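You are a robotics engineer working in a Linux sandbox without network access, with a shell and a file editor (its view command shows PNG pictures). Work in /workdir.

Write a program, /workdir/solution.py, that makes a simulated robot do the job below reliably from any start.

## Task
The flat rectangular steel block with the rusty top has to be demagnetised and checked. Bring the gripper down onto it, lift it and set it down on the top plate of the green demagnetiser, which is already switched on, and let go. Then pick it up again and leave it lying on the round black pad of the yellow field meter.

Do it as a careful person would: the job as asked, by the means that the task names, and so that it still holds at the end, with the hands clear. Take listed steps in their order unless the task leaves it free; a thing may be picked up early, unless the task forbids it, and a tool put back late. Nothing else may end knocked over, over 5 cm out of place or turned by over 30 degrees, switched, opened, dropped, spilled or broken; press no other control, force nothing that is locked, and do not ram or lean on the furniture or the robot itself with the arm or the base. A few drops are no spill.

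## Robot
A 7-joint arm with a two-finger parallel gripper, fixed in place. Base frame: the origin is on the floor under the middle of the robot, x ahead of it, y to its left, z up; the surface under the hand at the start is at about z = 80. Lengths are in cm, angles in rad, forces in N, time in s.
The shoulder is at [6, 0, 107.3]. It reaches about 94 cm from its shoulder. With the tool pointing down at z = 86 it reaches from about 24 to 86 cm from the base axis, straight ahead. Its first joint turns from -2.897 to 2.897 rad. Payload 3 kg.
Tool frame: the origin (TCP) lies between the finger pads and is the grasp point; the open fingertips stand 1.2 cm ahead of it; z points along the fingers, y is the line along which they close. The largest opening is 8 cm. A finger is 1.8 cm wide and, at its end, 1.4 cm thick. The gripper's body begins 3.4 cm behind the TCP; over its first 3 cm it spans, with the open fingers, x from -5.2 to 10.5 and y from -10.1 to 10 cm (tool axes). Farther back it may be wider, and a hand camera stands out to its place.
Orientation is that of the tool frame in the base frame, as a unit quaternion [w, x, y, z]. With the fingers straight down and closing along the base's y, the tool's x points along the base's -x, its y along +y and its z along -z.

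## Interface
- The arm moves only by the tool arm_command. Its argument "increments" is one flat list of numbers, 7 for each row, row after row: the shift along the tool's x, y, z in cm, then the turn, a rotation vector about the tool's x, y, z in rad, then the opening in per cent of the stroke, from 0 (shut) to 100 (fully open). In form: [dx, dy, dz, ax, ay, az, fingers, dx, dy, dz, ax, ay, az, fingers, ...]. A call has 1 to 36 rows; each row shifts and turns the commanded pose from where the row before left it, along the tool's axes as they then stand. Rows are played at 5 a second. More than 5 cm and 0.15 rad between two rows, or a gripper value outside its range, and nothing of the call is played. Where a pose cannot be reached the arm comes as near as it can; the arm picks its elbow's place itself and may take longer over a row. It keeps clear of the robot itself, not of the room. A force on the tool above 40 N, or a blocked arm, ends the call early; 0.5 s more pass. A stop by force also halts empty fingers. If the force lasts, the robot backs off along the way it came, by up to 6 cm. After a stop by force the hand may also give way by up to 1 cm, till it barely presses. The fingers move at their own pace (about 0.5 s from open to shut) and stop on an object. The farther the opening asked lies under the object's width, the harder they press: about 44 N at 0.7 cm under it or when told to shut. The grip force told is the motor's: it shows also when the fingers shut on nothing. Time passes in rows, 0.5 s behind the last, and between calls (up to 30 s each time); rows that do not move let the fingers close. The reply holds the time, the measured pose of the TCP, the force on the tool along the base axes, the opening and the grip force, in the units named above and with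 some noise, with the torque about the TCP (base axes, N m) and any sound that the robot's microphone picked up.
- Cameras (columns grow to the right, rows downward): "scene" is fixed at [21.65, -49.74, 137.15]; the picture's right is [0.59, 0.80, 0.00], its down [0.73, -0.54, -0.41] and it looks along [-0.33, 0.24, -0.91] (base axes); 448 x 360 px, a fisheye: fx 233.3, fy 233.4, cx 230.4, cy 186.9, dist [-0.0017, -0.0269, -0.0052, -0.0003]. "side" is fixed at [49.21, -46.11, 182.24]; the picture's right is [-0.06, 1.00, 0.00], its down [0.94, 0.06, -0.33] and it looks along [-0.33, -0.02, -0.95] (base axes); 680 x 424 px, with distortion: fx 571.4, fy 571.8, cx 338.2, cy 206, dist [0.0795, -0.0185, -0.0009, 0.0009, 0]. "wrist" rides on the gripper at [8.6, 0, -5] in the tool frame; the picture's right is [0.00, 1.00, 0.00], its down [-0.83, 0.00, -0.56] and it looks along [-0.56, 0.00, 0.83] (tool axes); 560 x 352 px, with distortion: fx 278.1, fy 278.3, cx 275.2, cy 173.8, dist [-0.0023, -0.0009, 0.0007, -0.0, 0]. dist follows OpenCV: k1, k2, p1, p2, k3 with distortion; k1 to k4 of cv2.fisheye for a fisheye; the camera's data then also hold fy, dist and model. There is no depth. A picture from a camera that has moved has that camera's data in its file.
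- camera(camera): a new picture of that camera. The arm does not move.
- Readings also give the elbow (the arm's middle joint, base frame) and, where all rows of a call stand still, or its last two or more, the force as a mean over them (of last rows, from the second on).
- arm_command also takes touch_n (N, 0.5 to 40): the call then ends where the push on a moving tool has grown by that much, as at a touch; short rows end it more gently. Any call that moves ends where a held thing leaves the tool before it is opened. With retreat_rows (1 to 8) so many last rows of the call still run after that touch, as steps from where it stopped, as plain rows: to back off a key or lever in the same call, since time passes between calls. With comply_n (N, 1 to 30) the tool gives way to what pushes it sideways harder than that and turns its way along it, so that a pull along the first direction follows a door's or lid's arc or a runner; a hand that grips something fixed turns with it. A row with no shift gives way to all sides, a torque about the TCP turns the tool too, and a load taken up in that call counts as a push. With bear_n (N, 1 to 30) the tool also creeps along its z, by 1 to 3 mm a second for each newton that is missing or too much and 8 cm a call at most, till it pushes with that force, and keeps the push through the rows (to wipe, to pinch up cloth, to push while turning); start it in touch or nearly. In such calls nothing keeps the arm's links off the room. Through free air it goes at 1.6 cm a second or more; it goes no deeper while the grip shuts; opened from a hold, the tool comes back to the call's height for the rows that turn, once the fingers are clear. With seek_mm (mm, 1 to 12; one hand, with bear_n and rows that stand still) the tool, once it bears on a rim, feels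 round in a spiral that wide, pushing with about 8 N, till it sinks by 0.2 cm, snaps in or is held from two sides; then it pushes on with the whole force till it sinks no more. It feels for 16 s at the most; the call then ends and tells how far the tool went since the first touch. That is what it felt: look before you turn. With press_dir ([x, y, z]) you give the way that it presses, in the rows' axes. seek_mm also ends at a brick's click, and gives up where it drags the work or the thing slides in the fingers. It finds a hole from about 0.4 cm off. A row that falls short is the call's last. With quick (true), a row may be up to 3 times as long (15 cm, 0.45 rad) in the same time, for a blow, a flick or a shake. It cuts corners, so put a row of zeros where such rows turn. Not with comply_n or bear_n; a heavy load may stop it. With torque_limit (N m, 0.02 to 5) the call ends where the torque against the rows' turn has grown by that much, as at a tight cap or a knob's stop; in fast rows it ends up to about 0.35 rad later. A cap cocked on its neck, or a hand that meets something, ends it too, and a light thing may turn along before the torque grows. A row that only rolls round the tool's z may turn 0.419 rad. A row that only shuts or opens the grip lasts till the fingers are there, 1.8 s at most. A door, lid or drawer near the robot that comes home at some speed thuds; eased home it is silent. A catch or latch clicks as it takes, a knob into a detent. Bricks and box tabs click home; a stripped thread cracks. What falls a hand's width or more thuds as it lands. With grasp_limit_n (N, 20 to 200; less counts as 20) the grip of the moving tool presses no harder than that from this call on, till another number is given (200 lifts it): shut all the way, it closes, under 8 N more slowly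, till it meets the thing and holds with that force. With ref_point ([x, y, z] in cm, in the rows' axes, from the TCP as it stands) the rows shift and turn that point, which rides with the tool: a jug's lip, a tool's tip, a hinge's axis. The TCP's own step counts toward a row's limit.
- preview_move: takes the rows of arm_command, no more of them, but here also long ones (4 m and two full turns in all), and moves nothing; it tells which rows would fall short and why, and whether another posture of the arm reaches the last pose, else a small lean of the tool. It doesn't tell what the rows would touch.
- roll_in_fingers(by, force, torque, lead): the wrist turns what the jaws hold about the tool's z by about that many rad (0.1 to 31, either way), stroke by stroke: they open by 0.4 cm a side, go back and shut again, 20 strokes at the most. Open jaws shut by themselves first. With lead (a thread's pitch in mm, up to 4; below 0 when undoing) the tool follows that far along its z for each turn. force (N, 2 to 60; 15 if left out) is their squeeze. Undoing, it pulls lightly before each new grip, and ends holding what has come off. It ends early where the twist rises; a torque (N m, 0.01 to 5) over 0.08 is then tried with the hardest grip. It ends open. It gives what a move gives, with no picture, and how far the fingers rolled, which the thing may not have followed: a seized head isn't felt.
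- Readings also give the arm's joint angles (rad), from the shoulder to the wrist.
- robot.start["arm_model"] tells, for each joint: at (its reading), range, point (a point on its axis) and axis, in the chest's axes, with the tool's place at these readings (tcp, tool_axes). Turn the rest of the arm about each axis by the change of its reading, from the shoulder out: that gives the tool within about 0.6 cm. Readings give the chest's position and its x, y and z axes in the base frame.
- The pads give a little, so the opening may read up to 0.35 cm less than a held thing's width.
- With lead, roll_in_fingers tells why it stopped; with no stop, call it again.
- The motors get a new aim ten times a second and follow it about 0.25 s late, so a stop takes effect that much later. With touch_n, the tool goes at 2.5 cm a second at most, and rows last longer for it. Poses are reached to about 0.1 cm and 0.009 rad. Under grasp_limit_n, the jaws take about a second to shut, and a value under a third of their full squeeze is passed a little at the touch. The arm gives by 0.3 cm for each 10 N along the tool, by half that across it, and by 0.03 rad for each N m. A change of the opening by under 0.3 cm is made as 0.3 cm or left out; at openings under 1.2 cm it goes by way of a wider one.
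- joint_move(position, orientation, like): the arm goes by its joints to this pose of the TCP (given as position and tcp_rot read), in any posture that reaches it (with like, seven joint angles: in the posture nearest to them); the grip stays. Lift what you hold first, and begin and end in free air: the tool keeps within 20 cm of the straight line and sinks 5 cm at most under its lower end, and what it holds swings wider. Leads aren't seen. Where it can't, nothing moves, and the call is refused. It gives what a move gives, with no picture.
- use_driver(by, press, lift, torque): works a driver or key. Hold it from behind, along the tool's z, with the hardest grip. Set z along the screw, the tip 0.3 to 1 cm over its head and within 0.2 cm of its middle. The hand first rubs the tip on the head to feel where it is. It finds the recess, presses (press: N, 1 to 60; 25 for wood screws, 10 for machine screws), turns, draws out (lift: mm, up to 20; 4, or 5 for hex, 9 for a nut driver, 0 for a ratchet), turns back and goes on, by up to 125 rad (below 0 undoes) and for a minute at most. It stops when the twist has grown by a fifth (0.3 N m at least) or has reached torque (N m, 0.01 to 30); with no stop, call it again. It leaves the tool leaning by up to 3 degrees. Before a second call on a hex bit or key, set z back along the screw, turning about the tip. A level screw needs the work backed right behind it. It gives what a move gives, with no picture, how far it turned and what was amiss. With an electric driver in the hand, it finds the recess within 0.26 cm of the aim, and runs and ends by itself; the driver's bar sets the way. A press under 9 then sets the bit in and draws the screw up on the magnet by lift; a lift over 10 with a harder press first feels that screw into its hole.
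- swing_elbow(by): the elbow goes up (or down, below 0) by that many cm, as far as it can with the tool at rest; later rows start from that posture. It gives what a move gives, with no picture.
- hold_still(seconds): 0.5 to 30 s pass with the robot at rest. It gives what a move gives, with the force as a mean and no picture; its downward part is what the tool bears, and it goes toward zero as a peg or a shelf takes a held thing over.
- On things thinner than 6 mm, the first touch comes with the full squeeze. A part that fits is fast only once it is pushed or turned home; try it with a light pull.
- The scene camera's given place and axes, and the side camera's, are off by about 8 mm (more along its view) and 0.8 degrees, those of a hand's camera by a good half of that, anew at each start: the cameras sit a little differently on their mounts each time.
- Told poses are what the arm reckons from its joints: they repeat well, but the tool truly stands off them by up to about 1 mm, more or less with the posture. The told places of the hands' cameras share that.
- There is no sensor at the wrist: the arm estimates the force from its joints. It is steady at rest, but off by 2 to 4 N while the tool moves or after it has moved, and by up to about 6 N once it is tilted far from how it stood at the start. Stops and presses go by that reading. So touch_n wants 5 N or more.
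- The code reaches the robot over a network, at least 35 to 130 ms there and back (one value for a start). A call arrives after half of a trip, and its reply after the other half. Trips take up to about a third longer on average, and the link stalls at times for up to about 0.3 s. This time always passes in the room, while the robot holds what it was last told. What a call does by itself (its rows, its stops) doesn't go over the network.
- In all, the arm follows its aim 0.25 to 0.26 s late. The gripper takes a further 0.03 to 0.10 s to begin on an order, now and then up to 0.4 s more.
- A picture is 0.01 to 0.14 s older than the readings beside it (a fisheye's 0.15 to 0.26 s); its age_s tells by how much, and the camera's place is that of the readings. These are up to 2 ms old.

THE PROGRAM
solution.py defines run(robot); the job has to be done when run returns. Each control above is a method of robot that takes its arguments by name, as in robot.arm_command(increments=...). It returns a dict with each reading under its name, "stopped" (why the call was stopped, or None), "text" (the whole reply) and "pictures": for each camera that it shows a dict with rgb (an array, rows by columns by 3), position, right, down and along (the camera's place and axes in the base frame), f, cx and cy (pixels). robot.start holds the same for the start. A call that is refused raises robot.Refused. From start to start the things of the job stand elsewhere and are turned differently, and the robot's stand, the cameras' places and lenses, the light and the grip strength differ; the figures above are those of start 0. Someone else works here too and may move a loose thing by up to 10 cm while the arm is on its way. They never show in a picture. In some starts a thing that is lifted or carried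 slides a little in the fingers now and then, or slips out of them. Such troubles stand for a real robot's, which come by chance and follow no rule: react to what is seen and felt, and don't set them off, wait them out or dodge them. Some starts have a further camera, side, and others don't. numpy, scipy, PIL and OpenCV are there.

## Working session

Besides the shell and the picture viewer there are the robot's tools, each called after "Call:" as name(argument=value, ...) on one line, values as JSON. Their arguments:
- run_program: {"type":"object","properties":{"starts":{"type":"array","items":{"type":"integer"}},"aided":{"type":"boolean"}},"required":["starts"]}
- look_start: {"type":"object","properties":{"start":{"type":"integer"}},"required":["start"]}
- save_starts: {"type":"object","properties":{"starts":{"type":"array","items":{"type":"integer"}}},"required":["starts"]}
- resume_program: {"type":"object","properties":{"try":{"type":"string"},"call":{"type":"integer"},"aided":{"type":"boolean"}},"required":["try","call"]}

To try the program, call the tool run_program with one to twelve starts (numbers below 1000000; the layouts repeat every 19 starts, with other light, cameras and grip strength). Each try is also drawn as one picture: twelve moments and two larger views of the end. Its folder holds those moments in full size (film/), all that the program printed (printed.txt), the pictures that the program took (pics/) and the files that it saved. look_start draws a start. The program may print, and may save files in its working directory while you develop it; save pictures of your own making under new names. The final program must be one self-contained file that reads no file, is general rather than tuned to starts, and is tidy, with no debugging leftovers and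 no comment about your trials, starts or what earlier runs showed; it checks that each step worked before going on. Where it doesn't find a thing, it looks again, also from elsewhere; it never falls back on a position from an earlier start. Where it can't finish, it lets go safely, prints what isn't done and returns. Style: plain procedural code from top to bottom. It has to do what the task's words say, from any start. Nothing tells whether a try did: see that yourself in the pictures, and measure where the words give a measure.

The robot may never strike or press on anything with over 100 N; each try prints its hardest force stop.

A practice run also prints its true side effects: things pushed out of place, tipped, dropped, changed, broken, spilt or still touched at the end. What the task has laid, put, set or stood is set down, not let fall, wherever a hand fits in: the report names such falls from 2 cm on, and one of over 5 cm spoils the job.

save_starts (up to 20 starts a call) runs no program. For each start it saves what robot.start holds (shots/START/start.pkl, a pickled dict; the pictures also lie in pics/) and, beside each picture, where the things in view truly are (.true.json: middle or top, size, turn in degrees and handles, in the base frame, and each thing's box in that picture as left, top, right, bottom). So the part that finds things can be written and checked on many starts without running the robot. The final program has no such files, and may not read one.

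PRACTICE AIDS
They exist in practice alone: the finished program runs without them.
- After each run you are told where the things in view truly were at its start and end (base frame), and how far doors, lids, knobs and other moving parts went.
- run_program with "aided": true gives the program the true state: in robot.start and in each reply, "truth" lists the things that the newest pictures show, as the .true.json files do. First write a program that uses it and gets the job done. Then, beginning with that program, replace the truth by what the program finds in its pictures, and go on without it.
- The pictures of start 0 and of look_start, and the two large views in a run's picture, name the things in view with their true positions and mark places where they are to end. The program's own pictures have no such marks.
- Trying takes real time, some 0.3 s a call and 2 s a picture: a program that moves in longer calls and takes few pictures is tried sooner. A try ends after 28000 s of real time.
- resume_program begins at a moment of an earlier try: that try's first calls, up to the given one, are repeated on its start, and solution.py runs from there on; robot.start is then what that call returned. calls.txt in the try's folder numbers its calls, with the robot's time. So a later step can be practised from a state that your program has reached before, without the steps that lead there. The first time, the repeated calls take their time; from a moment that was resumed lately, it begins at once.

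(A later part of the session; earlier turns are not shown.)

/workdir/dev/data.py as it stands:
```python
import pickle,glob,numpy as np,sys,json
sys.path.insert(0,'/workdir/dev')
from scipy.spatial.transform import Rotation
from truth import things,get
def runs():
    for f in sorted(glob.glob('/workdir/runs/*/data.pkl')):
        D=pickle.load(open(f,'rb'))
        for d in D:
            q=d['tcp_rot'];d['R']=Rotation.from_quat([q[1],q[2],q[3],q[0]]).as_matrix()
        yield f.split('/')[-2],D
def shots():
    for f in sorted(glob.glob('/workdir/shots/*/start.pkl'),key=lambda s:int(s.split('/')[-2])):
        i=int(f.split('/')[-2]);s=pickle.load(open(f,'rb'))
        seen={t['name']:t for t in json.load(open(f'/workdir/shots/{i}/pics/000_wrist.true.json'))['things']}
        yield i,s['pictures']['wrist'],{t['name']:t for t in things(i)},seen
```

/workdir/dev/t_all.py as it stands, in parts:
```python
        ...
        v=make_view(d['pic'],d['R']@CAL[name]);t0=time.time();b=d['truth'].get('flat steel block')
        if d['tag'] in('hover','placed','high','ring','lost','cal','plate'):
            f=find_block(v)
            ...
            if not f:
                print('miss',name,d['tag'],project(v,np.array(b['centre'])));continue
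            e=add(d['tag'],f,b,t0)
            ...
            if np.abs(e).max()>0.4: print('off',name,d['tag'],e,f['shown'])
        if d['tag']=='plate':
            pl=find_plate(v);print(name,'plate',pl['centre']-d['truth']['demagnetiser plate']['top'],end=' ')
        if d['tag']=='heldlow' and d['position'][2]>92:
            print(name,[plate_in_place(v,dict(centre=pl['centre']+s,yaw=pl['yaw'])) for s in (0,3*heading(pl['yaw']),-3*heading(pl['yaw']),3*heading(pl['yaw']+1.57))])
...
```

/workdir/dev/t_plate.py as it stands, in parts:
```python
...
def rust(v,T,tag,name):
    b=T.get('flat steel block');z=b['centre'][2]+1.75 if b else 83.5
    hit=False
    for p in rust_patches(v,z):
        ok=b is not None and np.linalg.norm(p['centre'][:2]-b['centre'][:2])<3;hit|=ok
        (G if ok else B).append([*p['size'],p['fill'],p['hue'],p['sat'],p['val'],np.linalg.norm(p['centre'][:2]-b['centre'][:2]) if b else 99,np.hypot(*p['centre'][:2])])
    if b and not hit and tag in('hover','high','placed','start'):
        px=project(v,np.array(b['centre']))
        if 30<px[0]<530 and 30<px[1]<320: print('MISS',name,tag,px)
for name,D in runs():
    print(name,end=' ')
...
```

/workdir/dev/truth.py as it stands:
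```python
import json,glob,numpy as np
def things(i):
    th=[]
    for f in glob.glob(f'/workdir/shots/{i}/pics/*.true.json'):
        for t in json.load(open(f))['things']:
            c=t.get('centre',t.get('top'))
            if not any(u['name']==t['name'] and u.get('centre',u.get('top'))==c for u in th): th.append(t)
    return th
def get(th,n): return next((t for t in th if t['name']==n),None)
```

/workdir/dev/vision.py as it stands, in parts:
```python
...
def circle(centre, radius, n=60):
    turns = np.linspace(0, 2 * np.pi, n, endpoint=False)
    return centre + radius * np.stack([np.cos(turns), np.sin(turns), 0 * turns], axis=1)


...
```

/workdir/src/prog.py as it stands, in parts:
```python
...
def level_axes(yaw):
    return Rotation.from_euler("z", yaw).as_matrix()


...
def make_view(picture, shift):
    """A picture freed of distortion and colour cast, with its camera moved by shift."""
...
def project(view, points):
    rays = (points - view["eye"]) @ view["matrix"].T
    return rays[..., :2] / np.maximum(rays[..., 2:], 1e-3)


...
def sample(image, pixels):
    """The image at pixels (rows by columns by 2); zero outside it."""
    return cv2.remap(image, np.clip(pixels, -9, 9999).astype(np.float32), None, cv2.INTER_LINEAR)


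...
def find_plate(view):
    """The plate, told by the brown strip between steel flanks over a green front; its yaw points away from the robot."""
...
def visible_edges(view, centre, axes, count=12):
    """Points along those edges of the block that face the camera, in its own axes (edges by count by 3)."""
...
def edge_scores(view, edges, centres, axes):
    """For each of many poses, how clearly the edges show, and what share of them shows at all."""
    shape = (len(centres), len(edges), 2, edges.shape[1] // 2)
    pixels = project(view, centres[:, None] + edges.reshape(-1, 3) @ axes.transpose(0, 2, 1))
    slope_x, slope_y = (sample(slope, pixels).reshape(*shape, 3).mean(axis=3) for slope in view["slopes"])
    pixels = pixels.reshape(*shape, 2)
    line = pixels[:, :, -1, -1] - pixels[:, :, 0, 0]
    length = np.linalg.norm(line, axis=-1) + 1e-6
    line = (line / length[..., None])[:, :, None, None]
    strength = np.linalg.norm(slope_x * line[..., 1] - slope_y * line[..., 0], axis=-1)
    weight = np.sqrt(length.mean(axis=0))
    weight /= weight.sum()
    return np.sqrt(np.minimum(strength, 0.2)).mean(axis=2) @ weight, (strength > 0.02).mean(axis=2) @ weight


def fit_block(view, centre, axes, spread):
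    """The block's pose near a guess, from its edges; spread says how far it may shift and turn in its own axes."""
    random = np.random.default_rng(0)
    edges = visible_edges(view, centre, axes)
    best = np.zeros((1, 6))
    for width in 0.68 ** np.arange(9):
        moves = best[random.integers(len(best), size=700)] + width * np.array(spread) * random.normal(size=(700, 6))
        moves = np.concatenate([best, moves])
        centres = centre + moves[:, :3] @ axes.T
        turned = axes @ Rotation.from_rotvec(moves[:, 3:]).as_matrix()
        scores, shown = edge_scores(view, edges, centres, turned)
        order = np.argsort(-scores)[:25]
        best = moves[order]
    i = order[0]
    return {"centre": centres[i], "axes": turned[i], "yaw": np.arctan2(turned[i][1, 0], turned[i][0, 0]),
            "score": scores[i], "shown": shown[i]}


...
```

```bash
cd /workdir/dev && python3 - <<'E'
s=open('t_all.py').read()
s=s.replace("""        if d['tag']=='plate':
            pl=find_plate(v);print(name,'plate',pl['centre']-d['truth']['demagnetiser plate']['top'],end=' ')
""","")
s=s.replace("        if d['tag'] in('hover'","""        if d['tag']=='plate':
            pl=find_plate(v);print(name,'plate',pl['centre']-d['truth']['demagnetiser plate']['top'],end=' ')
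        if d['tag'] in('hover'""")
s=s.replace("print('miss',name,d['tag'],project(v,np.array(b['centre'])));continue","""px=project(v,np.array(b['centre']))
                if 20<px[0]<540 and 20<px[1]<330: print('miss',name,d['tag'],px)
                continue""")
open('t_all.py','w').write(s)
E
python3 t_all.py
```

```text
miss 005_start19 cal [434.41 307.12]
005_start19 plate [-0.06 -0.14  0.  ] 005_start19 [np.True_, np.False_, np.False_, np.False_]
off 005_start19 held [-0.27 -0.59 -1.96] 0.7136257039911673
off 005_start19 heldpad [-0.05  0.33 -1.82] 0.7699440516275264
off 005_start19 heldlow [ 0.02  0.7  -1.7 ] 0.8580126165971017
miss 005_start20 cal [456.64 325.86]
005_start20 plate [-0.02 -0.03  0.  ] 005_start20 [np.True_, np.False_, np.False_, np.False_]
005_start21 plate [-0.21  0.02  0.  ] 005_start21 [np.True_, np.False_, np.False_, np.False_]
off 005_start22 ring [ 0.02 -0.78  0.  ] 1.0
005_start22 plate [-0.06 -0.08  0.  ] 005_start22 [np.True_, np.False_, np.False_, np.False_]
005_start25 plate [-0.25 -0.03  0.  ] 005_start25 [np.True_, np.False_, np.False_, np.False_]
off 005_start27 ring [-1.03 -0.7   1.42] 1.0000000000000002
005_start27 plate [-0.26  0.02  0.  ] 005_start27 [np.True_, np.False_, np.False_, np.False_]
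off 005_start27 held [0.69 0.09 1.82] 0.548787895788747
miss 005_start31 cal [435.99 299.72]
005_start31 plate [-0.18 -0.13  0.  ] 005_start31 [np.True_, np.False_, np.False_, np.False_]
miss 005_start32 cal [420.13 295.35]
005_start32 plate [-0.15 -0.03  0.  ] off 005_start32 hover [-0.95 -0.49  0.  ] 1.0
005_start32 [np.True_, np.False_, np.False_, np.False_]
off 005_start32 heldlow [ 0.13  0.14 -1.1 ] 0.6813833048774858
005_start34 plate [-0.28  0.06  0.  ] off 005_start34 heldlow [ 0.69  0.08 -1.51] 0.5556916683320668
005_start34 [np.True_, np.False_, np.False_, np.False_]
off 005_start36 cal [ 0.3  -0.63  0.  ] 0.7173257612391577
005_start36 plate [-0.33 -0.02  0.  ] 005_start36 [np.True_, np.False_, np.False_, np.False_]
ring 16 min [-1.05 -0.74  0.   -2.05  0.    0.3   0.9   0.61] 
      med [0.03 0.12 0.   0.12 0.   0.38 1.   0.75] 
      max [0.49 0.56 1.42 1.14 0.   0.43 1.   0.9 ]
high 11 min [-0.18 -0.08  0.   -1.51  0.    0.29  0.89  0.54] 
      med [-0.02 -0.01  0.   -0.19  0.    0.35  1.    0.61] 
      max [0.18 0.1  0.   1.25 0.   0.41 1.   0.65]
hover 26 min [-0.23 -1.07  0.   -1.09  0.    0.28  0.88  0.29] 
      med [-0.02 -0.01  0.    0.16  0.    0.36  1.    0.37] 
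      max [0.22 0.22 0.   1.25 0.   0.4  1.   0.48]
held 49 min [-0.69 -0.21 -1.96 -1.4   0.01  0.23  0.5   0.06] 
      med [ 0.    0.02 -0.06 -0.02  0.68  0.28  0.74  0.07] 
      max [ 0.7   0.27  1.82  1.36 29.65  0.35  0.87  0.08]
placed 19 min [-0.19 -0.14  0.   -0.61  0.    0.3   0.92  0.29] 
      med [-0.01  0.04  0.    0.17  0.    0.37  1.    0.33] 
      max [0.13 0.19 0.05 0.88 0.   0.4  1.   0.51]
cal 4 min [-0.37 -0.56  0.   -1.68  0.    0.26  0.72  0.45] 
      med [ 0.04  0.17  0.   -0.52  0.    0.32  0.83  0.53] 
      max [ 0.59  0.38  0.   -0.08  0.    0.37  1.    0.67]
lost 2 min [ 0.02 -0.07  0.   -0.63  0.    0.38  1.    0.32] 
      med [0.05 0.02 0.   0.25 0.   0.39 1.   0.42] 
      max [0.08 0.12 0.   1.14 0.   0.41 1.   0.53]
start 20 min [-0.93 -1.24  0.   -1.53  0.    0.21  0.61  0.6 ] 
      med [-0.05 -0.05  0.   -0.19  0.    0.37  1.    0.74] 
      max [1.29 0.55 1.42 1.24 0.   0.42 1.   1.1 ]
```

```bash
cd /workdir/dev && cat > t_held.py <<'E'
from data import *
sys.path.insert(0,'/workdir/src')
from prog import *
CAL=pickle.load(open('cal.pkl','rb'));ims=[]
def draw(im,v,c,A,col):
    for e in visible_edges(v,c,A):
        p=project(v,c+e@A.T)
        for q in p: cv2.circle(im,(int(q[0]),int(q[1])),2,col,-1)
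for name,D in runs():
    for d in D:
        b=d['truth'].get('flat steel block')
        if d['tag'] in('held','heldpad','heldlow') and b:
            v=make_view(d['pic'],d['R']@CAL[name])
            R=d['R'];y=np.arctan2(-R[0,1],R[1,1]);c0=np.array(d['position'])-[0,0,.3]
            f=fit_block(v,c0,level_axes(y),[0.6, 0.1, 0.5, 0, 0.12, 0.01])
            g=fit_block(v,c0,level_axes(y),[0.2, 0.1, 0.2, 0, 0.02, 0.01])
            if np.abs(f['centre']-b['centre']).max()>0.5:
                im=np.clip(v['rgb']*1.5,0,255).astype(np.uint8)[...,::-1].copy();draw(im,v,f['centre'],f['axes'],(0,0,255));draw(im,v,g['centre'],g['axes'],(0,255,0));ims.append(im)
                print(name,d['tag'],f['score'],f['shown'],g['score'],g['shown'])
while len(ims)%3: ims.append(ims[0]*0)
cv2.imwrite('a.png',np.vstack([np.hstack(ims[i:i+3]) for i in range(0,len(ims),3)]))
E
python3 t_held.py
```

```text
005_start19 held 0.3247499273252559 0.7136257039911673 0.27762846068462144 0.7484746585057945
005_start19 heldpad 0.2691989695602665 0.7699440516275264 0.25403719884289055 0.6842802123237434
005_start19 heldlow 0.2933089639254168 0.8580126165971017 0.2815377053076013 0.7485776171111544
005_start27 held 0.23415841589246558 0.548787895788747 0.18745988490076296 0.36170001606417357
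005_start32 heldlow 0.27322118004531304 0.6813833048774858 0.27463028702076053 0.741856119861066
005_start34 heldlow 0.269774759133886 0.5556916683320668 0.262353322434309 0.7158219737974059
```

View /workdir/dev/a.png

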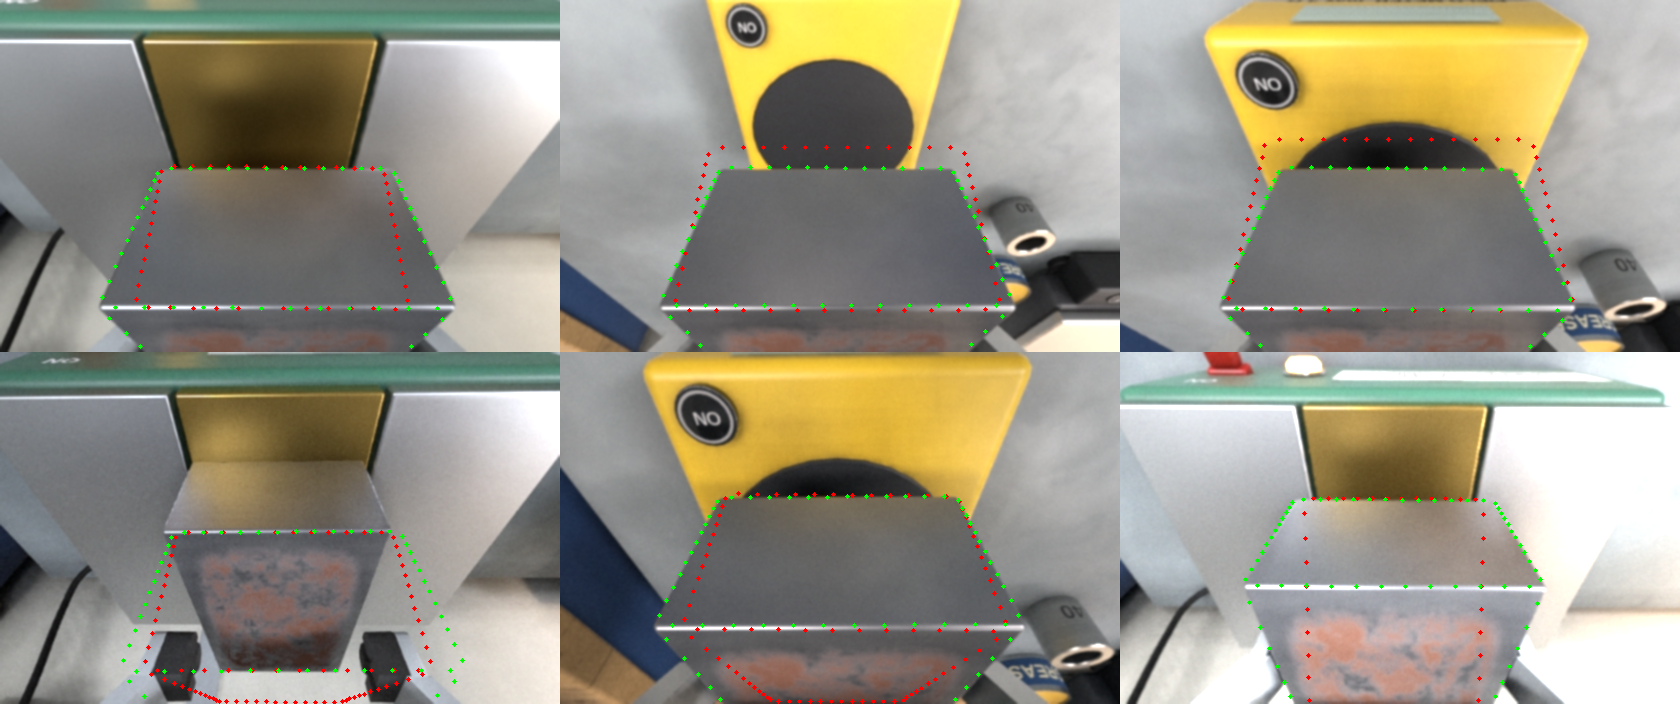

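```bash
cd /workdir/dev && cat > t_held2.py <<'E'
from data import *
sys.path.insert(0,'/workdir/src')
import prog
from prog import *
np.set_printoptions(precision=2,suppress=True,linewidth=170)
CAL=pickle.load(open('cal.pkl','rb'));H=[];V=[]
for name,D in runs():
    for d in D:
        b=d['truth'].get('flat steel block')
        if d['tag'] in('held','heldpad','heldlow') and b and abs(b['centre'][2]+.3-d['position'][2])<0.6:
            H.append((make_view(d['pic'],d['R']@CAL[name]),np.array(b['centre'])+[0,0,.05],np.arctan2(-d['R'][0,1],d['R'][1,1])))
def fit(view,centre,axes,spread,groups,per,cap,power,first,prior,rounds=9,shrink=0.68):
    random=np.random.default_rng(0);edges=visible_edges(view,centre,axes,groups*per);best=np.zeros((1,6));spread=np.array(spread)
    for k,width in enumerate(shrink**np.arange(rounds)):
        n=first if k==0 else 700
        moves=np.concatenate([best,best[random.integers(len(best),size=n)]+width*spread*random.normal(size=(n,6))])
        centres=centre+moves[:,:3]@axes.T;turned=axes@Rotation.from_rotvec(moves[:,3:]).as_matrix()
        shape=(len(centres),len(edges),groups,per)
        pixels=project(view,centres[:,None]+edges.reshape(-1,3)@turned.transpose(0,2,1))
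        sx,sy=(sample(s,pixels).reshape(*shape,3).mean(axis=3) for s in view['slopes'])
        pixels=pixels.reshape(*shape,2);line=pixels[:,:,-1,-1]-pixels[:,:,0,0];length=np.linalg.norm(line,axis=-1)+1e-6
        line=(line/length[...,None])[:,:,None,None]
        st=np.linalg.norm(sx*line[...,1]-sy*line[...,0],axis=-1)
        st=np.maximum(st-np.linalg.norm(sx*line[...,0]+sy*line[...,1],axis=-1)*ALONG,0)
        w=np.sqrt(length.mean(0));w/=w.sum()
        sc=(np.minimum(st,cap)**power).mean(2)@w/cap**power-prior*((moves/(spread+1e-6))**2).sum(1)
        order=np.argsort(-sc)[:25];best=moves[order]
    i=order[0];return centres[i],turned[i],(st[i]>0.02).mean(1)@w
import itertools
for ALONG,groups,per,cap,power,first,prior in [(0,2,6,.2,.5,700,0),(1,2,6,.2,.5,700,0),(1,4,4,.2,.5,700,0),(1,4,4,.08,.5,700,0),(1,4,4,.08,.5,5000,0),(1,4,4,.08,.5,5000,0.003),(2,4,4,.08,.5,5000,0.003),(1,4,4,.05,.5,5000,0.003),(1,2,6,.08,.5,5000,0.003),(1,8,2,.08,.5,5000,0.003)]:
    rg=np.random.default_rng(1);out=[]
    for amp in (0,1):
        E=[]
        for v,c,y in H:
            A=level_axes(y);p=amp*rg.normal(size=3)*[.5,.4,.1]
            cc,AA,sh=fit(v,c+A@[p[0],0,p[1]],A@Rotation.from_rotvec([0,p[2],0]).as_matrix(),[0.6,0.1,0.5,0,0.12,0.01],groups,per,cap,power,first,prior)
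            E.append([np.linalg.norm(cc-c),sh])
        E=np.array(E);out.append('bad %d/%d med %.2f minshown %.2f'%((E[:,0]>0.5).sum(),len(E),np.median(E[:,0]),E[:,1].min()))
    print(ALONG,groups,per,cap,power,first,prior,out)
E
python3 t_held2.py
```

```text
0 2 6 0.2 0.5 700 0 ['bad 3/48 med 0.18 minshown 0.50', 'bad 6/48 med 0.18 minshown 0.43']
1 2 6 0.2 0.5 700 0 ['bad 1/48 med 0.18 minshown 0.64', 'bad 3/48 med 0.19 minshown 0.49']
1 4 4 0.2 0.5 700 0 ['bad 1/48 med 0.17 minshown 0.64', 'bad 4/48 med 0.16 minshown 0.44']
1 4 4 0.08 0.5 700 0 ['bad 4/48 med 0.17 minshown 0.65', 'bad 3/48 med 0.17 minshown 0.53']
1 4 4 0.08 0.5 5000 0 ['bad 2/48 med 0.17 minshown 0.65', 'bad 2/48 med 0.17 minshown 0.65']
1 4 4 0.08 0.5 5000 0.003 ['bad 0/48 med 0.16 minshown 0.65', 'bad 0/48 med 0.16 minshown 0.65']
2 4 4 0.08 0.5 5000 0.003 ['bad 0/48 med 0.17 minshown 0.65', 'bad 0/48 med 0.16 minshown 0.65']
1 4 4 0.05 0.5 5000 0.003 ['bad 0/48 med 0.17 minshown 0.65', 'bad 1/48 med 0.17 minshown 0.65']
1 2 6 0.08 0.5 5000 0.003 ['bad 0/48 med 0.17 minshown 0.69', 'bad 0/48 med 0.18 minshown 0.72']
1 8 2 0.08 0.5 5000 0.003 ['bad 0/48 med 0.17 minshown 0.65', 'bad 1/48 med 0.17 minshown 0.51']
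```

```bash
cd /workdir/src && python3 - <<'E'
s=open('prog.py').read()
s=s.replace("""    strength = np.linalg.norm(slope_x * line[..., 1] - slope_y * line[..., 0], axis=-1)
    weight = np.sqrt(length.mean(axis=0))
    weight /= weight.sum()
    return np.sqrt(np.minimum(strength, 0.2)).mean(axis=2) @ weight, (strength > 0.02).mean(axis=2) @ weight
""","""    across = np.linalg.norm(slope_x * line[..., 1] - slope_y * line[..., 0], axis=-1)
    along = np.linalg.norm(slope_x * line[..., 0] + slope_y * line[..., 1], axis=-1)
    strength = np.clip((across - along) / 0.08, 0, 1)
    weight = np.sqrt(length.mean(axis=0))
    weight /= weight.sum()
    return np.sqrt(strength).mean(axis=2) @ weight, (strength > 0.2).mean(axis=2) @ weight
""")
s=s.replace("""    for width in 0.68 ** np.arange(9):
        moves = best[random.integers(len(best), size=700)] + width * np.array(spread) * random.normal(size=(700, 6))
        moves = np.concatenate([best, moves])
        centres = centre + moves[:, :3] @ axes.T
        turned = axes @ Rotation.from_rotvec(moves[:, 3:]).as_matrix()
        scores, shown = edge_scores(view, edges, centres, turned)
        order = np.argsort(-scores)[:25]
        best = moves[order]
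""","""    for count, width in zip([5000] + 8 * [600], 0.68 ** np.arange(9)):
        draws = np.concatenate([best, best[random.integers(len(best), size=count)] + width * random.normal(size=(count, 6))])
        moves = draws * spread
        centres = centre + moves[:, :3] @ axes.T
        turned = axes @ Rotation.from_rotvec(moves[:, 3:]).as_matrix()
        scores, shown = edge_scores(view, edges, centres, turned)
        order = np.argsort(0.003 * (draws ** 2).sum(axis=1) - scores)[:25]
        best = draws[order]
""")
open('prog.py','w').write(s)
E
cd ../dev && python3 t_all.py | grep -v "True_\|miss"
```

```text
off 005_start19 ring [-0.8   1.05  1.42] 0.9636971819664986
off 005_start21 cal [-0.16 -0.7   0.  ] 0.9999999999999999
off 005_start22 ring [ 0.1  -0.61  0.  ] 1.0000000000000002
off 005_start25 cal [ 0.59 -1.05  0.  ] 0.728870768421731
off 005_start27 ring [-1.43 -0.36  1.42] 0.9631637795883774
off 005_start27 held [ 0.52 -0.01  2.94] 0.5507626173219227
off 005_start32 ring [-0.16  0.64  0.  ] 0.782340161141989
005_start32 plate [-0.15 -0.03  0.  ] off 005_start32 hover [-0.96 -0.49  0.  ] 1.0000000000000002
off 005_start36 cal [ 0.24 -1.02  0.  ] 0.7171153205644987
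ring 16 min [-1.45 -0.55  0.   -2.28  0.    0.8   0.78  1.22] 
      med [0.06 0.13 0.   0.62 0.   0.94 0.97 1.5 ] 
      max [0.89 0.97 1.42 2.66 0.   1.   1.   1.98]
high 11 min [-0.18 -0.16  0.   -2.32  0.    0.78  0.89  1.04] 
      med [-0.04 -0.02  0.    0.48  0.    0.91  1.    1.19] 
      max [0.17 0.1  0.   1.88 0.   0.96 1.   1.31]
hover 26 min [-0.26 -1.07  0.   -1.24  0.    0.86  0.88  0.44] 
      med [-0.02 -0.    0.    0.04  0.    0.95  1.    0.63] 
      max [0.21 0.21 0.   1.25 0.   1.   1.   0.94]
held 49 min [-0.24 -0.21 -0.27 -0.88  0.    0.55  0.55  0.12] 
      med [-0.01  0.02 -0.06  0.08  0.6   0.72  0.74  0.16] 
      max [0.52 0.23 2.94 0.79 7.09 0.87 0.87 0.22]
placed 19 min [-0.17 -0.14  0.   -1.03  0.    0.87  0.93  0.38] 
      med [-0.02  0.02  0.    0.24  0.    0.96  1.    0.6 ] 
      max [0.12 0.21 0.05 0.84 0.   1.   1.   0.99]
cal 4 min [-1.2  -0.69  0.   -1.62  0.    0.67  0.72  0.82] 
      med [-0.08  0.24  0.    0.4   0.    0.8   0.81  1.12] 
      max [0.99 0.45 0.   1.51 0.   0.96 1.   1.35]
lost 2 min [ 0.04 -0.11  0.   -0.2   0.    0.97  1.    0.6 ] 
      med [0.07 0.02 0.   0.27 0.   0.97 1.   0.78] 
      max [0.1  0.15 0.   0.74 0.   0.98 1.   0.95]
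start 20 min [-0.92 -1.77  0.   -5.91  0.    0.58  0.61  1.14] 
      med [-0.07  0.04  0.   -0.22  0.    0.92  0.97  1.6 ] 
      max [1.01 1.25 1.42 2.58 0.   1.   1.   2.3 ]
```

```bash
cd /workdir/src && python3 - <<'E'
s=open('prog.py').read()
s=s.replace("""    strength = np.clip((across - along) / 0.08, 0, 1)
""","""    strength = np.maximum(across - along, 0)
""")
s=s.replace("return np.sqrt(strength).mean(axis=2) @ weight, (strength > 0.2).mean(axis=2) @ weight","return (strength / (strength + 0.04)).mean(axis=2) @ weight, (strength > 0.016).mean(axis=2) @ weight")
s=s.replace("0.003 * (draws","0.002 * (draws")
open('prog.py','w').write(s)
E
cd ../dev && python3 t_all.py | grep -v "True_\|miss"; cat > t_held3.py <<'E'
from data import *
sys.path.insert(0,'/workdir/src')
from prog import *
CAL=pickle.load(open('cal.pkl','rb'));H=[]
for name,D in runs():
    for d in D:
        b=d['truth'].get('flat steel block')
        if d['tag'] in('held','heldpad','heldlow') and b and abs(b['centre'][2]+.3-d['position'][2])<0.6:
            H.append((make_view(d['pic'],d['R']@CAL[name]),np.array(b['centre'])+[0,0,.05],np.arctan2(-d['R'][0,1],d['R'][1,1])))
rg=np.random.default_rng(1)
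for amp in (0,1,1,2):
    E=[]
    for v,c,y in H:
        A=level_axes(y);p=amp*rg.normal(size=3)*[.5,.4,.1]
        f=fit_block(v,c+A@[p[0],0,p[1]],A@Rotation.from_rotvec([0,p[2],0]).as_matrix(),[0.6,0.1,0.5,0,0.12,0.01])
        E.append([np.linalg.norm(f['centre']-c),f['shown']])
    E=np.array(E);print(amp,'bad %d/%d med %.2f minshown %.2f'%((E[:,0]>0.5).sum(),len(E),np.median(E[:,0]),E[:,1].min()),E[E[:,0]>.5].round(2).tolist())
E
python3 t_held3.py
```

```text
off 005_start22 ring [ 0.1  -0.64  0.  ] 0.9999999999999999
off 005_start27 ring [-1.06 -0.75  1.42] 0.9999999999999999
off 005_start27 held [ 0.53 -0.06  2.98] 0.5479299353151289
off 005_start32 ring [-0.11  0.62  0.  ] 0.8730609616591294
off 005_start32 ring [-0.22 -0.81  1.42] 0.9665257084765886
005_start32 plate [-0.15 -0.03  0.  ] off 005_start32 hover [-0.95 -0.5   0.  ] 1.0
off 005_start36 cal [ 0.31 -0.65  0.  ] 0.7172300835374315
ring 16 min [-1.08 -0.71  0.   -1.93  0.    0.58  0.87  1.21] 
      med [0.02 0.08 0.   0.09 0.   0.74 0.97 1.51] 
      max [0.57 0.45 1.42 2.5  0.   0.84 1.   1.7 ]
high 11 min [-0.17 -0.09  0.   -1.99  0.    0.58  0.89  1.13] 
      med [-0.03 -0.01  0.   -0.14  0.    0.7   1.    1.16] 
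      max [0.17 0.1  0.   1.44 0.   0.79 1.   1.41]
hover 26 min [-0.25 -1.07  0.   -1.13  0.    0.61  0.84  0.42] 
      med [-0.02 -0.01  0.    0.24  0.    0.73  1.    0.67] 
      max [0.22 0.23 0.   1.13 0.   0.79 1.   0.91]
held 49 min [-0.24 -0.22 -0.16 -0.7   0.03  0.42  0.55  0.12] 
      med [-0.01  0.02 -0.07  0.    0.54  0.57  0.74  0.16] 
      max [0.53 0.24 2.98 1.13 7.76 0.71 0.87 0.25]
placed 19 min [-0.19 -0.14  0.   -0.76  0.    0.64  0.93  0.42] 
      med [-0.02  0.04  0.    0.2   0.    0.74  1.    0.57] 
      max [0.13 0.2  0.05 1.17 0.   0.8  1.   0.94]
cal 4 min [-0.31 -0.53  0.   -1.32  0.    0.52  0.68  0.86] 
      med [0.03 0.19 0.   0.05 0.   0.61 0.77 1.01] 
      max [0.61 0.38 0.   0.25 0.   0.73 1.   1.25]
lost 2 min [ 0.01 -0.07  0.   -0.35  0.    0.77  1.    0.56] 
      med [0.05 0.02 0.   0.29 0.   0.79 1.   0.77] 
      max [0.09 0.11 0.   0.94 0.   0.81 1.   0.99]
start 20 min [-0.9  -1.25  0.   -1.15  0.    0.44  0.61  1.1 ] 
      med [-0.19 -0.02  0.   -0.02  0.    0.72  0.96  1.46] 
      max [1.32 0.55 1.42 1.12 0.   0.82 1.   2.49]
0 bad 0/48 med 0.18 minshown 0.66 []
1 bad 0/48 med 0.18 minshown 0.66 []
1 bad 0/48 med 0.18 minshown 0.53 []
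2 bad 14/48 med 0.19 minshown 0.43 [[2.04, 0.71], [2.61, 0.46], [1.07, 0.69], [2.28, 0.86], [0.78, 0.57], [2.81, 0.43], [0.87, 0.79], [1.1, 0.8], [3.22, 0.71], [3.25, 0.48], [0.89, 0.64], [1.78, 0.49], [1.85, 0.44], [0.74, 0.44]]
```

```bash
cd /workdir && cat > dev/wrapper.py <<'E'


import pickle as _pickle, inspect as _inspect
_LOG = []
_REC = []
def _fmt(x):
    if isinstance(x, dict): return {k: _fmt(v) for k, v in x.items() if k in ("centre", "yaw", "score", "shown", "cover", "size")}
    if isinstance(x, (np.ndarray, float, np.floating)): return np.round(x, 2).tolist()
    return x
def _spy(name):
    f = globals()[name]
    def g(*a, **k):
        r = f(*a, **k)
        extra = ''
        if isinstance(r, dict) and 'axes' in r: extra = ' up %s' % np.round(r['axes'][2], 2).tolist()
        _LOG.append('      %s -> %s%s' % (name, _fmt(r), extra)); return r
    globals()[name] = g
for _n in ("find_pad", "find_plate", "find_block", "block_in_hand", "plate_in_place", "survey_pad", "pick_up", "carry_to_plate", "carry_to_pad", "set_down", "lower", "find_fallen_block", "turn_over"):
    if _n in globals(): _spy(_n)
class _Proxy:
    def __init__(s, robot): s.r = robot; s.start = robot.start; s.Refused = robot.Refused; s.n = 0
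    def __getattr__(s, name):
        def call(**k):
            r = getattr(s.r, name)(**k); s.n += 1; _REC.append((name, k, r))
            who = '/'.join(f.function for f in _inspect.stack(0)[1:6][::-1] if f.function not in ('g', 'play', 'run', 'do_job', '<module>'))
            if name == 'camera': _LOG.append('%3d pic %s' % (s.n, who))
            else: _LOG.append('%3d t%.0f %s %s F%s gap %.2f/%.0f %s %s' % (s.n, r['time_s'], who, r['position'], np.round(r['force']).tolist(), r['finger_gap'], r['finger_force'], (r['stopped'] or '')[:70], r.get('sound', '') or ''))
            if name == 'camera' and r.get('truth'):
                t = r['truth']; t = t['things'] if isinstance(t, dict) else t
                for b in t:
                    if b['name'] == 'flat steel block': _LOG.append('      TRUE %s yaw %.2f tilt %s' % (b['centre'], np.radians(b['yaw']), b['tilt']))
            return r
        return call
_run = run
def run(robot):
    try: _run(_Proxy(robot))
    finally:
        open('log.txt', 'w').write('\n'.join(_LOG) + '\n'); _pickle.dump((robot.start, _REC), open('rec.pkl', 'wb'))
E
cat > dev/build.sh <<'E'
#!/bin/bash
cd /workdir
if [ "$1" = clean ]; then cp src/prog.py solution.py; else cat src/prog.py dev/wrapper.py > solution.py; fi
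python3 -c "import solution" && rm -rf __pycache__
E
chmod +x dev/build.sh; dev/build.sh
```

```text
(no output)
```

Call:
run_program(starts=[114,126,127,120])

```text
start 114: the program ran to its end; ended at 106 s after 59 calls; force stops 0; side effects: none; picture: runs/007_start114/film.png
truly, at the start (base frame, cm): flat steel block middle [38.6, -44.5, 81.7], turned 80.0 degrees; demagnetiser plate top [-2.0, -82.5, 88.5], turned 180.0 degrees; field meter pad top [6.8, -45.0, 84.2], turned 180.0 degrees; steel bush middle [24.3, -56.5, 82.0], turned 170.0 degrees; tare key middle [37.6, -65.3, 85.0], slid to -0.0 (shut 0.0, open 0.2); steel bush middle [16.3, -60.0, 82.5], turned 178.0 degrees; field meter middle [6.8, -44.0, 82.1], turned 180.0 degrees; steel bush middle [8.3, -56.5, 83.0], turned -174.0 degrees; field meter on key middle [3.0, -38.9, 84.1], slid to -0.0 (shut 0.0, open 0.2); grease tin middle [26.3, -69.0, 81.7], turned 180.0 degrees; flanged stub middle [55.8, -56.5, 82.2], turned 180.0 degrees
truly, at the end (base frame, cm): flat steel block middle [6.8, -45.0, 85.9], turned 180.0 degrees; demagnetiser plate top [-2.0, -82.5, 88.5], turned 180.0 degrees; field meter pad top [6.8, -45.1, 84.2], turned 180.0 degrees; field meter on key middle [3.0, -39.0, 84.1], slid to -0.0 (shut 0.0, open 0.2); field meter middle [6.8, -44.1, 82.1], turned 180.0 degrees; steel bush middle [8.3, -56.5, 83.0], turned -174.0 degrees; steel bush middle [16.3, -60.0, 82.5], turned 178.0 degrees; steel bush middle [24.3, -56.5, 82.0], turned 170.0 degrees; wire brush middle [6.8, -69.0, 82.0], turned -178.0 degrees; grease tin middle [26.3, -69.0, 81.7], turned 180.0 degrees; demagnetiser switch middle [-9.4, -73.9, 84.4], turned to 22.0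 degrees (shut -22.0, open 22.0); tare key middle [37.6, -65.3, 85.0], slid to -0.0 (shut 0.0, open 0.2)
truly, parts that move: tare key slides from 0 (shut) to 2 (open) mm: -0 at the start, -0 to -0 on the way, -0 at the end; field meter on key slides from 0 (shut) to 2 (open) mm: -0 at the start, -0 to -0 on the way, -0 at the end; demagnetiser switch turns from -22 (shut) to 22 (open) degrees: 22 at the start, 22 to 22 on the way, 22 at the end; gauge probe slides from 0 (shut) to 105 (open) mm: 0 at the start, 0 to 0 on the way, 0 at the end
Done: set the block on the demagnetiser and let go
Done: leave the block on the field meter's pad

start 126: the program ran to its end; ended at 109 s after 59 calls; force stops 0; side effects: none; picture: runs/007_start126/film.png
truly, at the start (base frame, cm): flat steel block middle [41.1, 32.5, 81.7], turned -97.0 degrees; demagnetiser plate top [87.5, 3.0, 88.5], turned -90.0 degrees; field meter pad top [41.5, 0.0, 84.2], turned -90.0 degrees; tare key middle [61.8, 30.8, 85.0], slid to -0.0 (shut 0.0, open 0.2); steel bush middle [53.0, 17.5, 82.0], turned -100.0 degrees; flanged stub middle [53.0, 49.0, 82.2], turned -90.0 degrees; steel bush middle [56.5, 9.5, 82.5], turned -92.0 degrees; grease tin middle [65.5, 19.5, 81.7], turned -90.0 degrees
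truly, at the end (base frame, cm): flat steel block middle [41.5, -0.1, 85.9], turned -90.0 degrees; demagnetiser plate top [87.5, 3.0, 88.5], turned -90.0 degrees; field meter pad top [41.5, 0.0, 84.2], turned -90.0 degrees; field meter on key middle [35.4, -3.8, 84.1], slid to -0.0 (shut 0.0, open 0.2); field meter middle [40.6, 0.0, 82.1], turned -90.0 degrees; steel bush middle [53.0, 1.5, 83.0], turned -84.0 degrees; steel bush middle [56.5, 9.5, 82.5], turned -92.0 degrees; steel bush middle [53.0, 17.5, 82.0], turned -100.0 degrees; wire brush middle [65.5, 0.0, 82.0], turned -88.0 degrees; grease tin middle [65.5, 19.5, 81.7], turned -90.0 degrees; tare key middle [61.8, 30.8, 85.0], slid to -0.0 (shut 0.0, open 0.2); height gauge middle [59.0, -37.0, 104.7], turned -90.0 degrees; demagnetiser switch middle [78.9, -4.4, 84.4], turned to 22.0 degrees (shut -22.0, open 22.0)
truly, parts that move: tare key slides from 0 (shut) to 2 (open) mm: -0 at the start, -0 to -0 on the way, -0 at the end; field meter on key slides from 0 (shut) to 2 (open) mm: -0 at the start, -0 to -0 on the way, -0 at the end; demagnetiser switch turns from -22 (shut) to 22 (open) degrees: 22 at the start, 22 to 22 on the way, 22 at the end; gauge probe slides from 0 (shut) to 105 (open) mm: 0 at the start, 0 to 0 on the way, 0 at the end; gauge lever turns from 0 (shut) to 70 (open) degrees: 0 at the start, 0 to 0 on the way, 0 at the end
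Done: set the block on the demagnetiser and let go
Done: leave the block on the field meter's pad

start 127: the program ran to its end; ended at 591 s after 315 calls; force stops 0; side effects: none; picture: runs/007_start127/film.png
truly, at the start (base frame, cm): flat steel block middle [27.5, 43.6, 81.7], turned -58.0 degrees; demagnetiser plate top [66.8, 56.9, 88.5], turned -45.0 degrees; field meter pad top [47.3, 23.4, 84.2], turned -45.0 degrees; flanged stub middle [20.8, 66.2, 82.2], turned -45.0 degrees; tare key middle [39.9, 59.6, 85.0], slid to -0.0 (shut 0.0, open 0.2); steel bush middle [43.0, 43.9, 82.0], turned -55.0 degrees
truly, at the end (base frame, cm): flat steel block middle [66.3, 56.7, 90.2], turned -137.0 degrees; demagnetiser plate top [66.8, 56.9, 88.5], turned -45.0 degrees; field meter pad top [47.3, 23.4, 84.2], turned -45.0 degrees; field meter on key middle [45.7, 16.4, 84.1], slid to -0.0 (shut 0.0, open 0.2); field meter middle [46.6, 22.7, 82.1], turned -45.0 degrees; steel bush middle [54.4, 32.6, 83.0], turned -39.0 degrees; steel bush middle [51.2, 40.7, 82.5], turned -47.0 degrees; steel bush middle [43.0, 43.9, 82.0], turned -55.0 degrees; wire brush middle [64.3, 40.4, 82.0], turned -43.0 degrees; gauge zero button middle [69.5, 5.6, 109.3], slid to -0.0 (shut 0.0, open 0.4); demagnetiser switch middle [66.0, 45.7, 84.4], turned to 22.0 degrees (shut -22.0, open 22.0); height gauge middle [74.9, 8.5, 104.7], turned -45.0 degrees; gauge probe middle [73.2, 6.7, 105.5], slid to 0.0 (shut 0.0, open 10.5); grease tin middle [50.5, 54.2, 81.7], turned -45.0 degrees; gauge on button middle [72.1, 3.1, 109.3], slid to -0.0 (shut 0.0, open 0.4); tare key middle [39.9, 59.6, 85.0], slid to -0.0 (shut 0.0, open 0.2)
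truly, parts that move: tare key slides from 0 (shut) to 2 (open) mm: -0 at the start, -0 to -0 on the way, -0 at the end; field meter on key slides from 0 (shut) to 2 (open) mm: -0 at the start, -0 to -0 on the way, -0 at the end; gauge zero button slides from 0 (shut) to 4 (open) mm: -0 at the start, -0 to -0 on the way, -0 at the end; demagnetiser switch turns from -22 (shut) to 22 (open) degrees: 22 at the start, 22 to 22 on the way, 22 at the end; gauge probe slides from 0 (shut) to 105 (open) mm: 0 at the start, 0 to 0 on the way, 0 at the end; gauge on button slides from 0 (shut) to 4 (open) mm: -0 at the start, -0 to -0 on the way, -0 at the end; gauge lever turns from 0 (shut) to 70 (open) degrees: 0 at the start, 0 to 0 on the way, 0 at the end; spray bottle trigger turns from 0 (shut) to 20 (open) degrees: -0 at the start, -0 to -0 on the way, -0 at the end
Done: set the block on the demagnetiser and let go
Stopped: every try at the field meter failed. Not done: leave the block on the field meter's pad.

start 120: the program ran to its end; ended at 108 s after 62 calls; force stops 0; side effects: none; picture: runs/007_start120/film.png
truly, at the start (base frame, cm): flat steel block middle [38.9, 15.0, 81.7], turned 125.0 degrees; demagnetiser plate top [82.5, -2.0, 88.5], turned -90.0 degrees; field meter pad top [36.6, -5.0, 84.2], turned -90.0 degrees; steel bush middle [48.1, -3.5, 83.0], turned -84.0 degrees; steel bush middle [51.6, 4.5, 82.5], turned -92.0 degrees; wire brush middle [60.6, -5.0, 82.0], turned -88.0 degrees; steel bush middle [48.1, 12.5, 82.0], turned -100.0 degrees; field meter middle [35.6, -5.0, 82.1], turned -90.0 degrees; grease tin middle [60.6, 14.5, 81.7], turned -90.0 degrees; bench light switch middle [75.9, -26.0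, 129.0], turned to -22.0 degrees (shut -22.0, open 22.0); demagnetiser switch middle [73.9, -9.4, 84.4], turned to 22.0 degrees (shut -22.0, open 22.0); field meter on key middle [30.5, -8.8, 84.1], slid to -0.0 (shut 0.0, open 0.2); bath cleaner bottle middle [79.0, -12.0, 140.9], turned -90.0 degrees; gauge zero button middle [48.1, -40.2, 109.3], slid to -0.0 (shut 0.0, open 0.4); tare key middle [56.9, 25.8, 85.0], slid to -0.0 (shut 0.0, open 0.2); oil can middle [84.0, 0.0, 142.3], turned -10.0 degrees
truly, at the end (base frame, cm): flat steel block middle [36.5, -4.9, 85.9], turned -90.0 degrees; demagnetiser plate top [82.5, -2.0, 88.5], turned -90.0 degrees; field meter pad top [36.6, -5.0, 84.2], turned -90.0 degrees; field meter on key middle [30.5, -8.8, 84.1], slid to -0.0 (shut 0.0, open 0.2); field meter middle [35.6, -5.0, 82.1], turned -90.0 degrees; steel bush middle [48.1, -3.5, 83.0], turned -84.0 degrees; steel bush middle [51.6, 4.5, 82.5], turned -92.0 degrees; steel bush middle [48.1, 12.5, 82.0], turned -100.0 degrees; wire brush middle [60.6, -5.0, 82.0], turned -88.0 degrees; gauge zero button middle [48.1, -40.2, 109.3], slid to -0.0 (shut 0.0, open 0.4); grease tin middle [60.6, 14.5, 81.7], turned -90.0 degrees; gauge probe middle [51.5, -42.0, 105.5], slid to 0.0 (shut 0.0, open 10.5); gauge on button middle [48.1, -43.8, 109.3], slid to -0.0 (shut 0.0, open 0.4); height gauge middle [54.0, -42.0, 104.7], turned -90.0 degrees; demagnetiser switch middle [73.9, -9.4, 84.4], turned to 22.0 degrees (shut -22.0, open 22.0)
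truly, parts that move: bench light switch turns from -22 (shut) to 22 (open) degrees: -22 at the start, -22 to -22 on the way, -22 at the end; demagnetiser switch turns from -22 (shut) to 22 (open) degrees: 22 at the start, 22 to 22 on the way, 22 at the end; field meter on key slides from 0 (shut) to 2 (open) mm: -0 at the start, -0 to -0 on the way, -0 at the end; gauge zero button slides from 0 (shut) to 4 (open) mm: -0 at the start, -0 to -0 on the way, -0 at the end; tare key slides from 0 (shut) to 2 (open) mm: -0 at the start, -0 to -0 on the way, -0 at the end; gauge probe slides from 0 (shut) to 105 (open) mm: 0 at the start, 0 to 0 on the way, 0 at the end; gauge on button slides from 0 (shut) to 4 (open) mm: -0 at the start, -0 to -0 on the way, -0 at the end; gauge lever turns from 0 (shut) to 70 (open) degrees: 0 at the start, 0 to 0 on the way, 0 at the end
Done: set the block on the demagnetiser and let go
Done: leave the block on the field meter's pad
```

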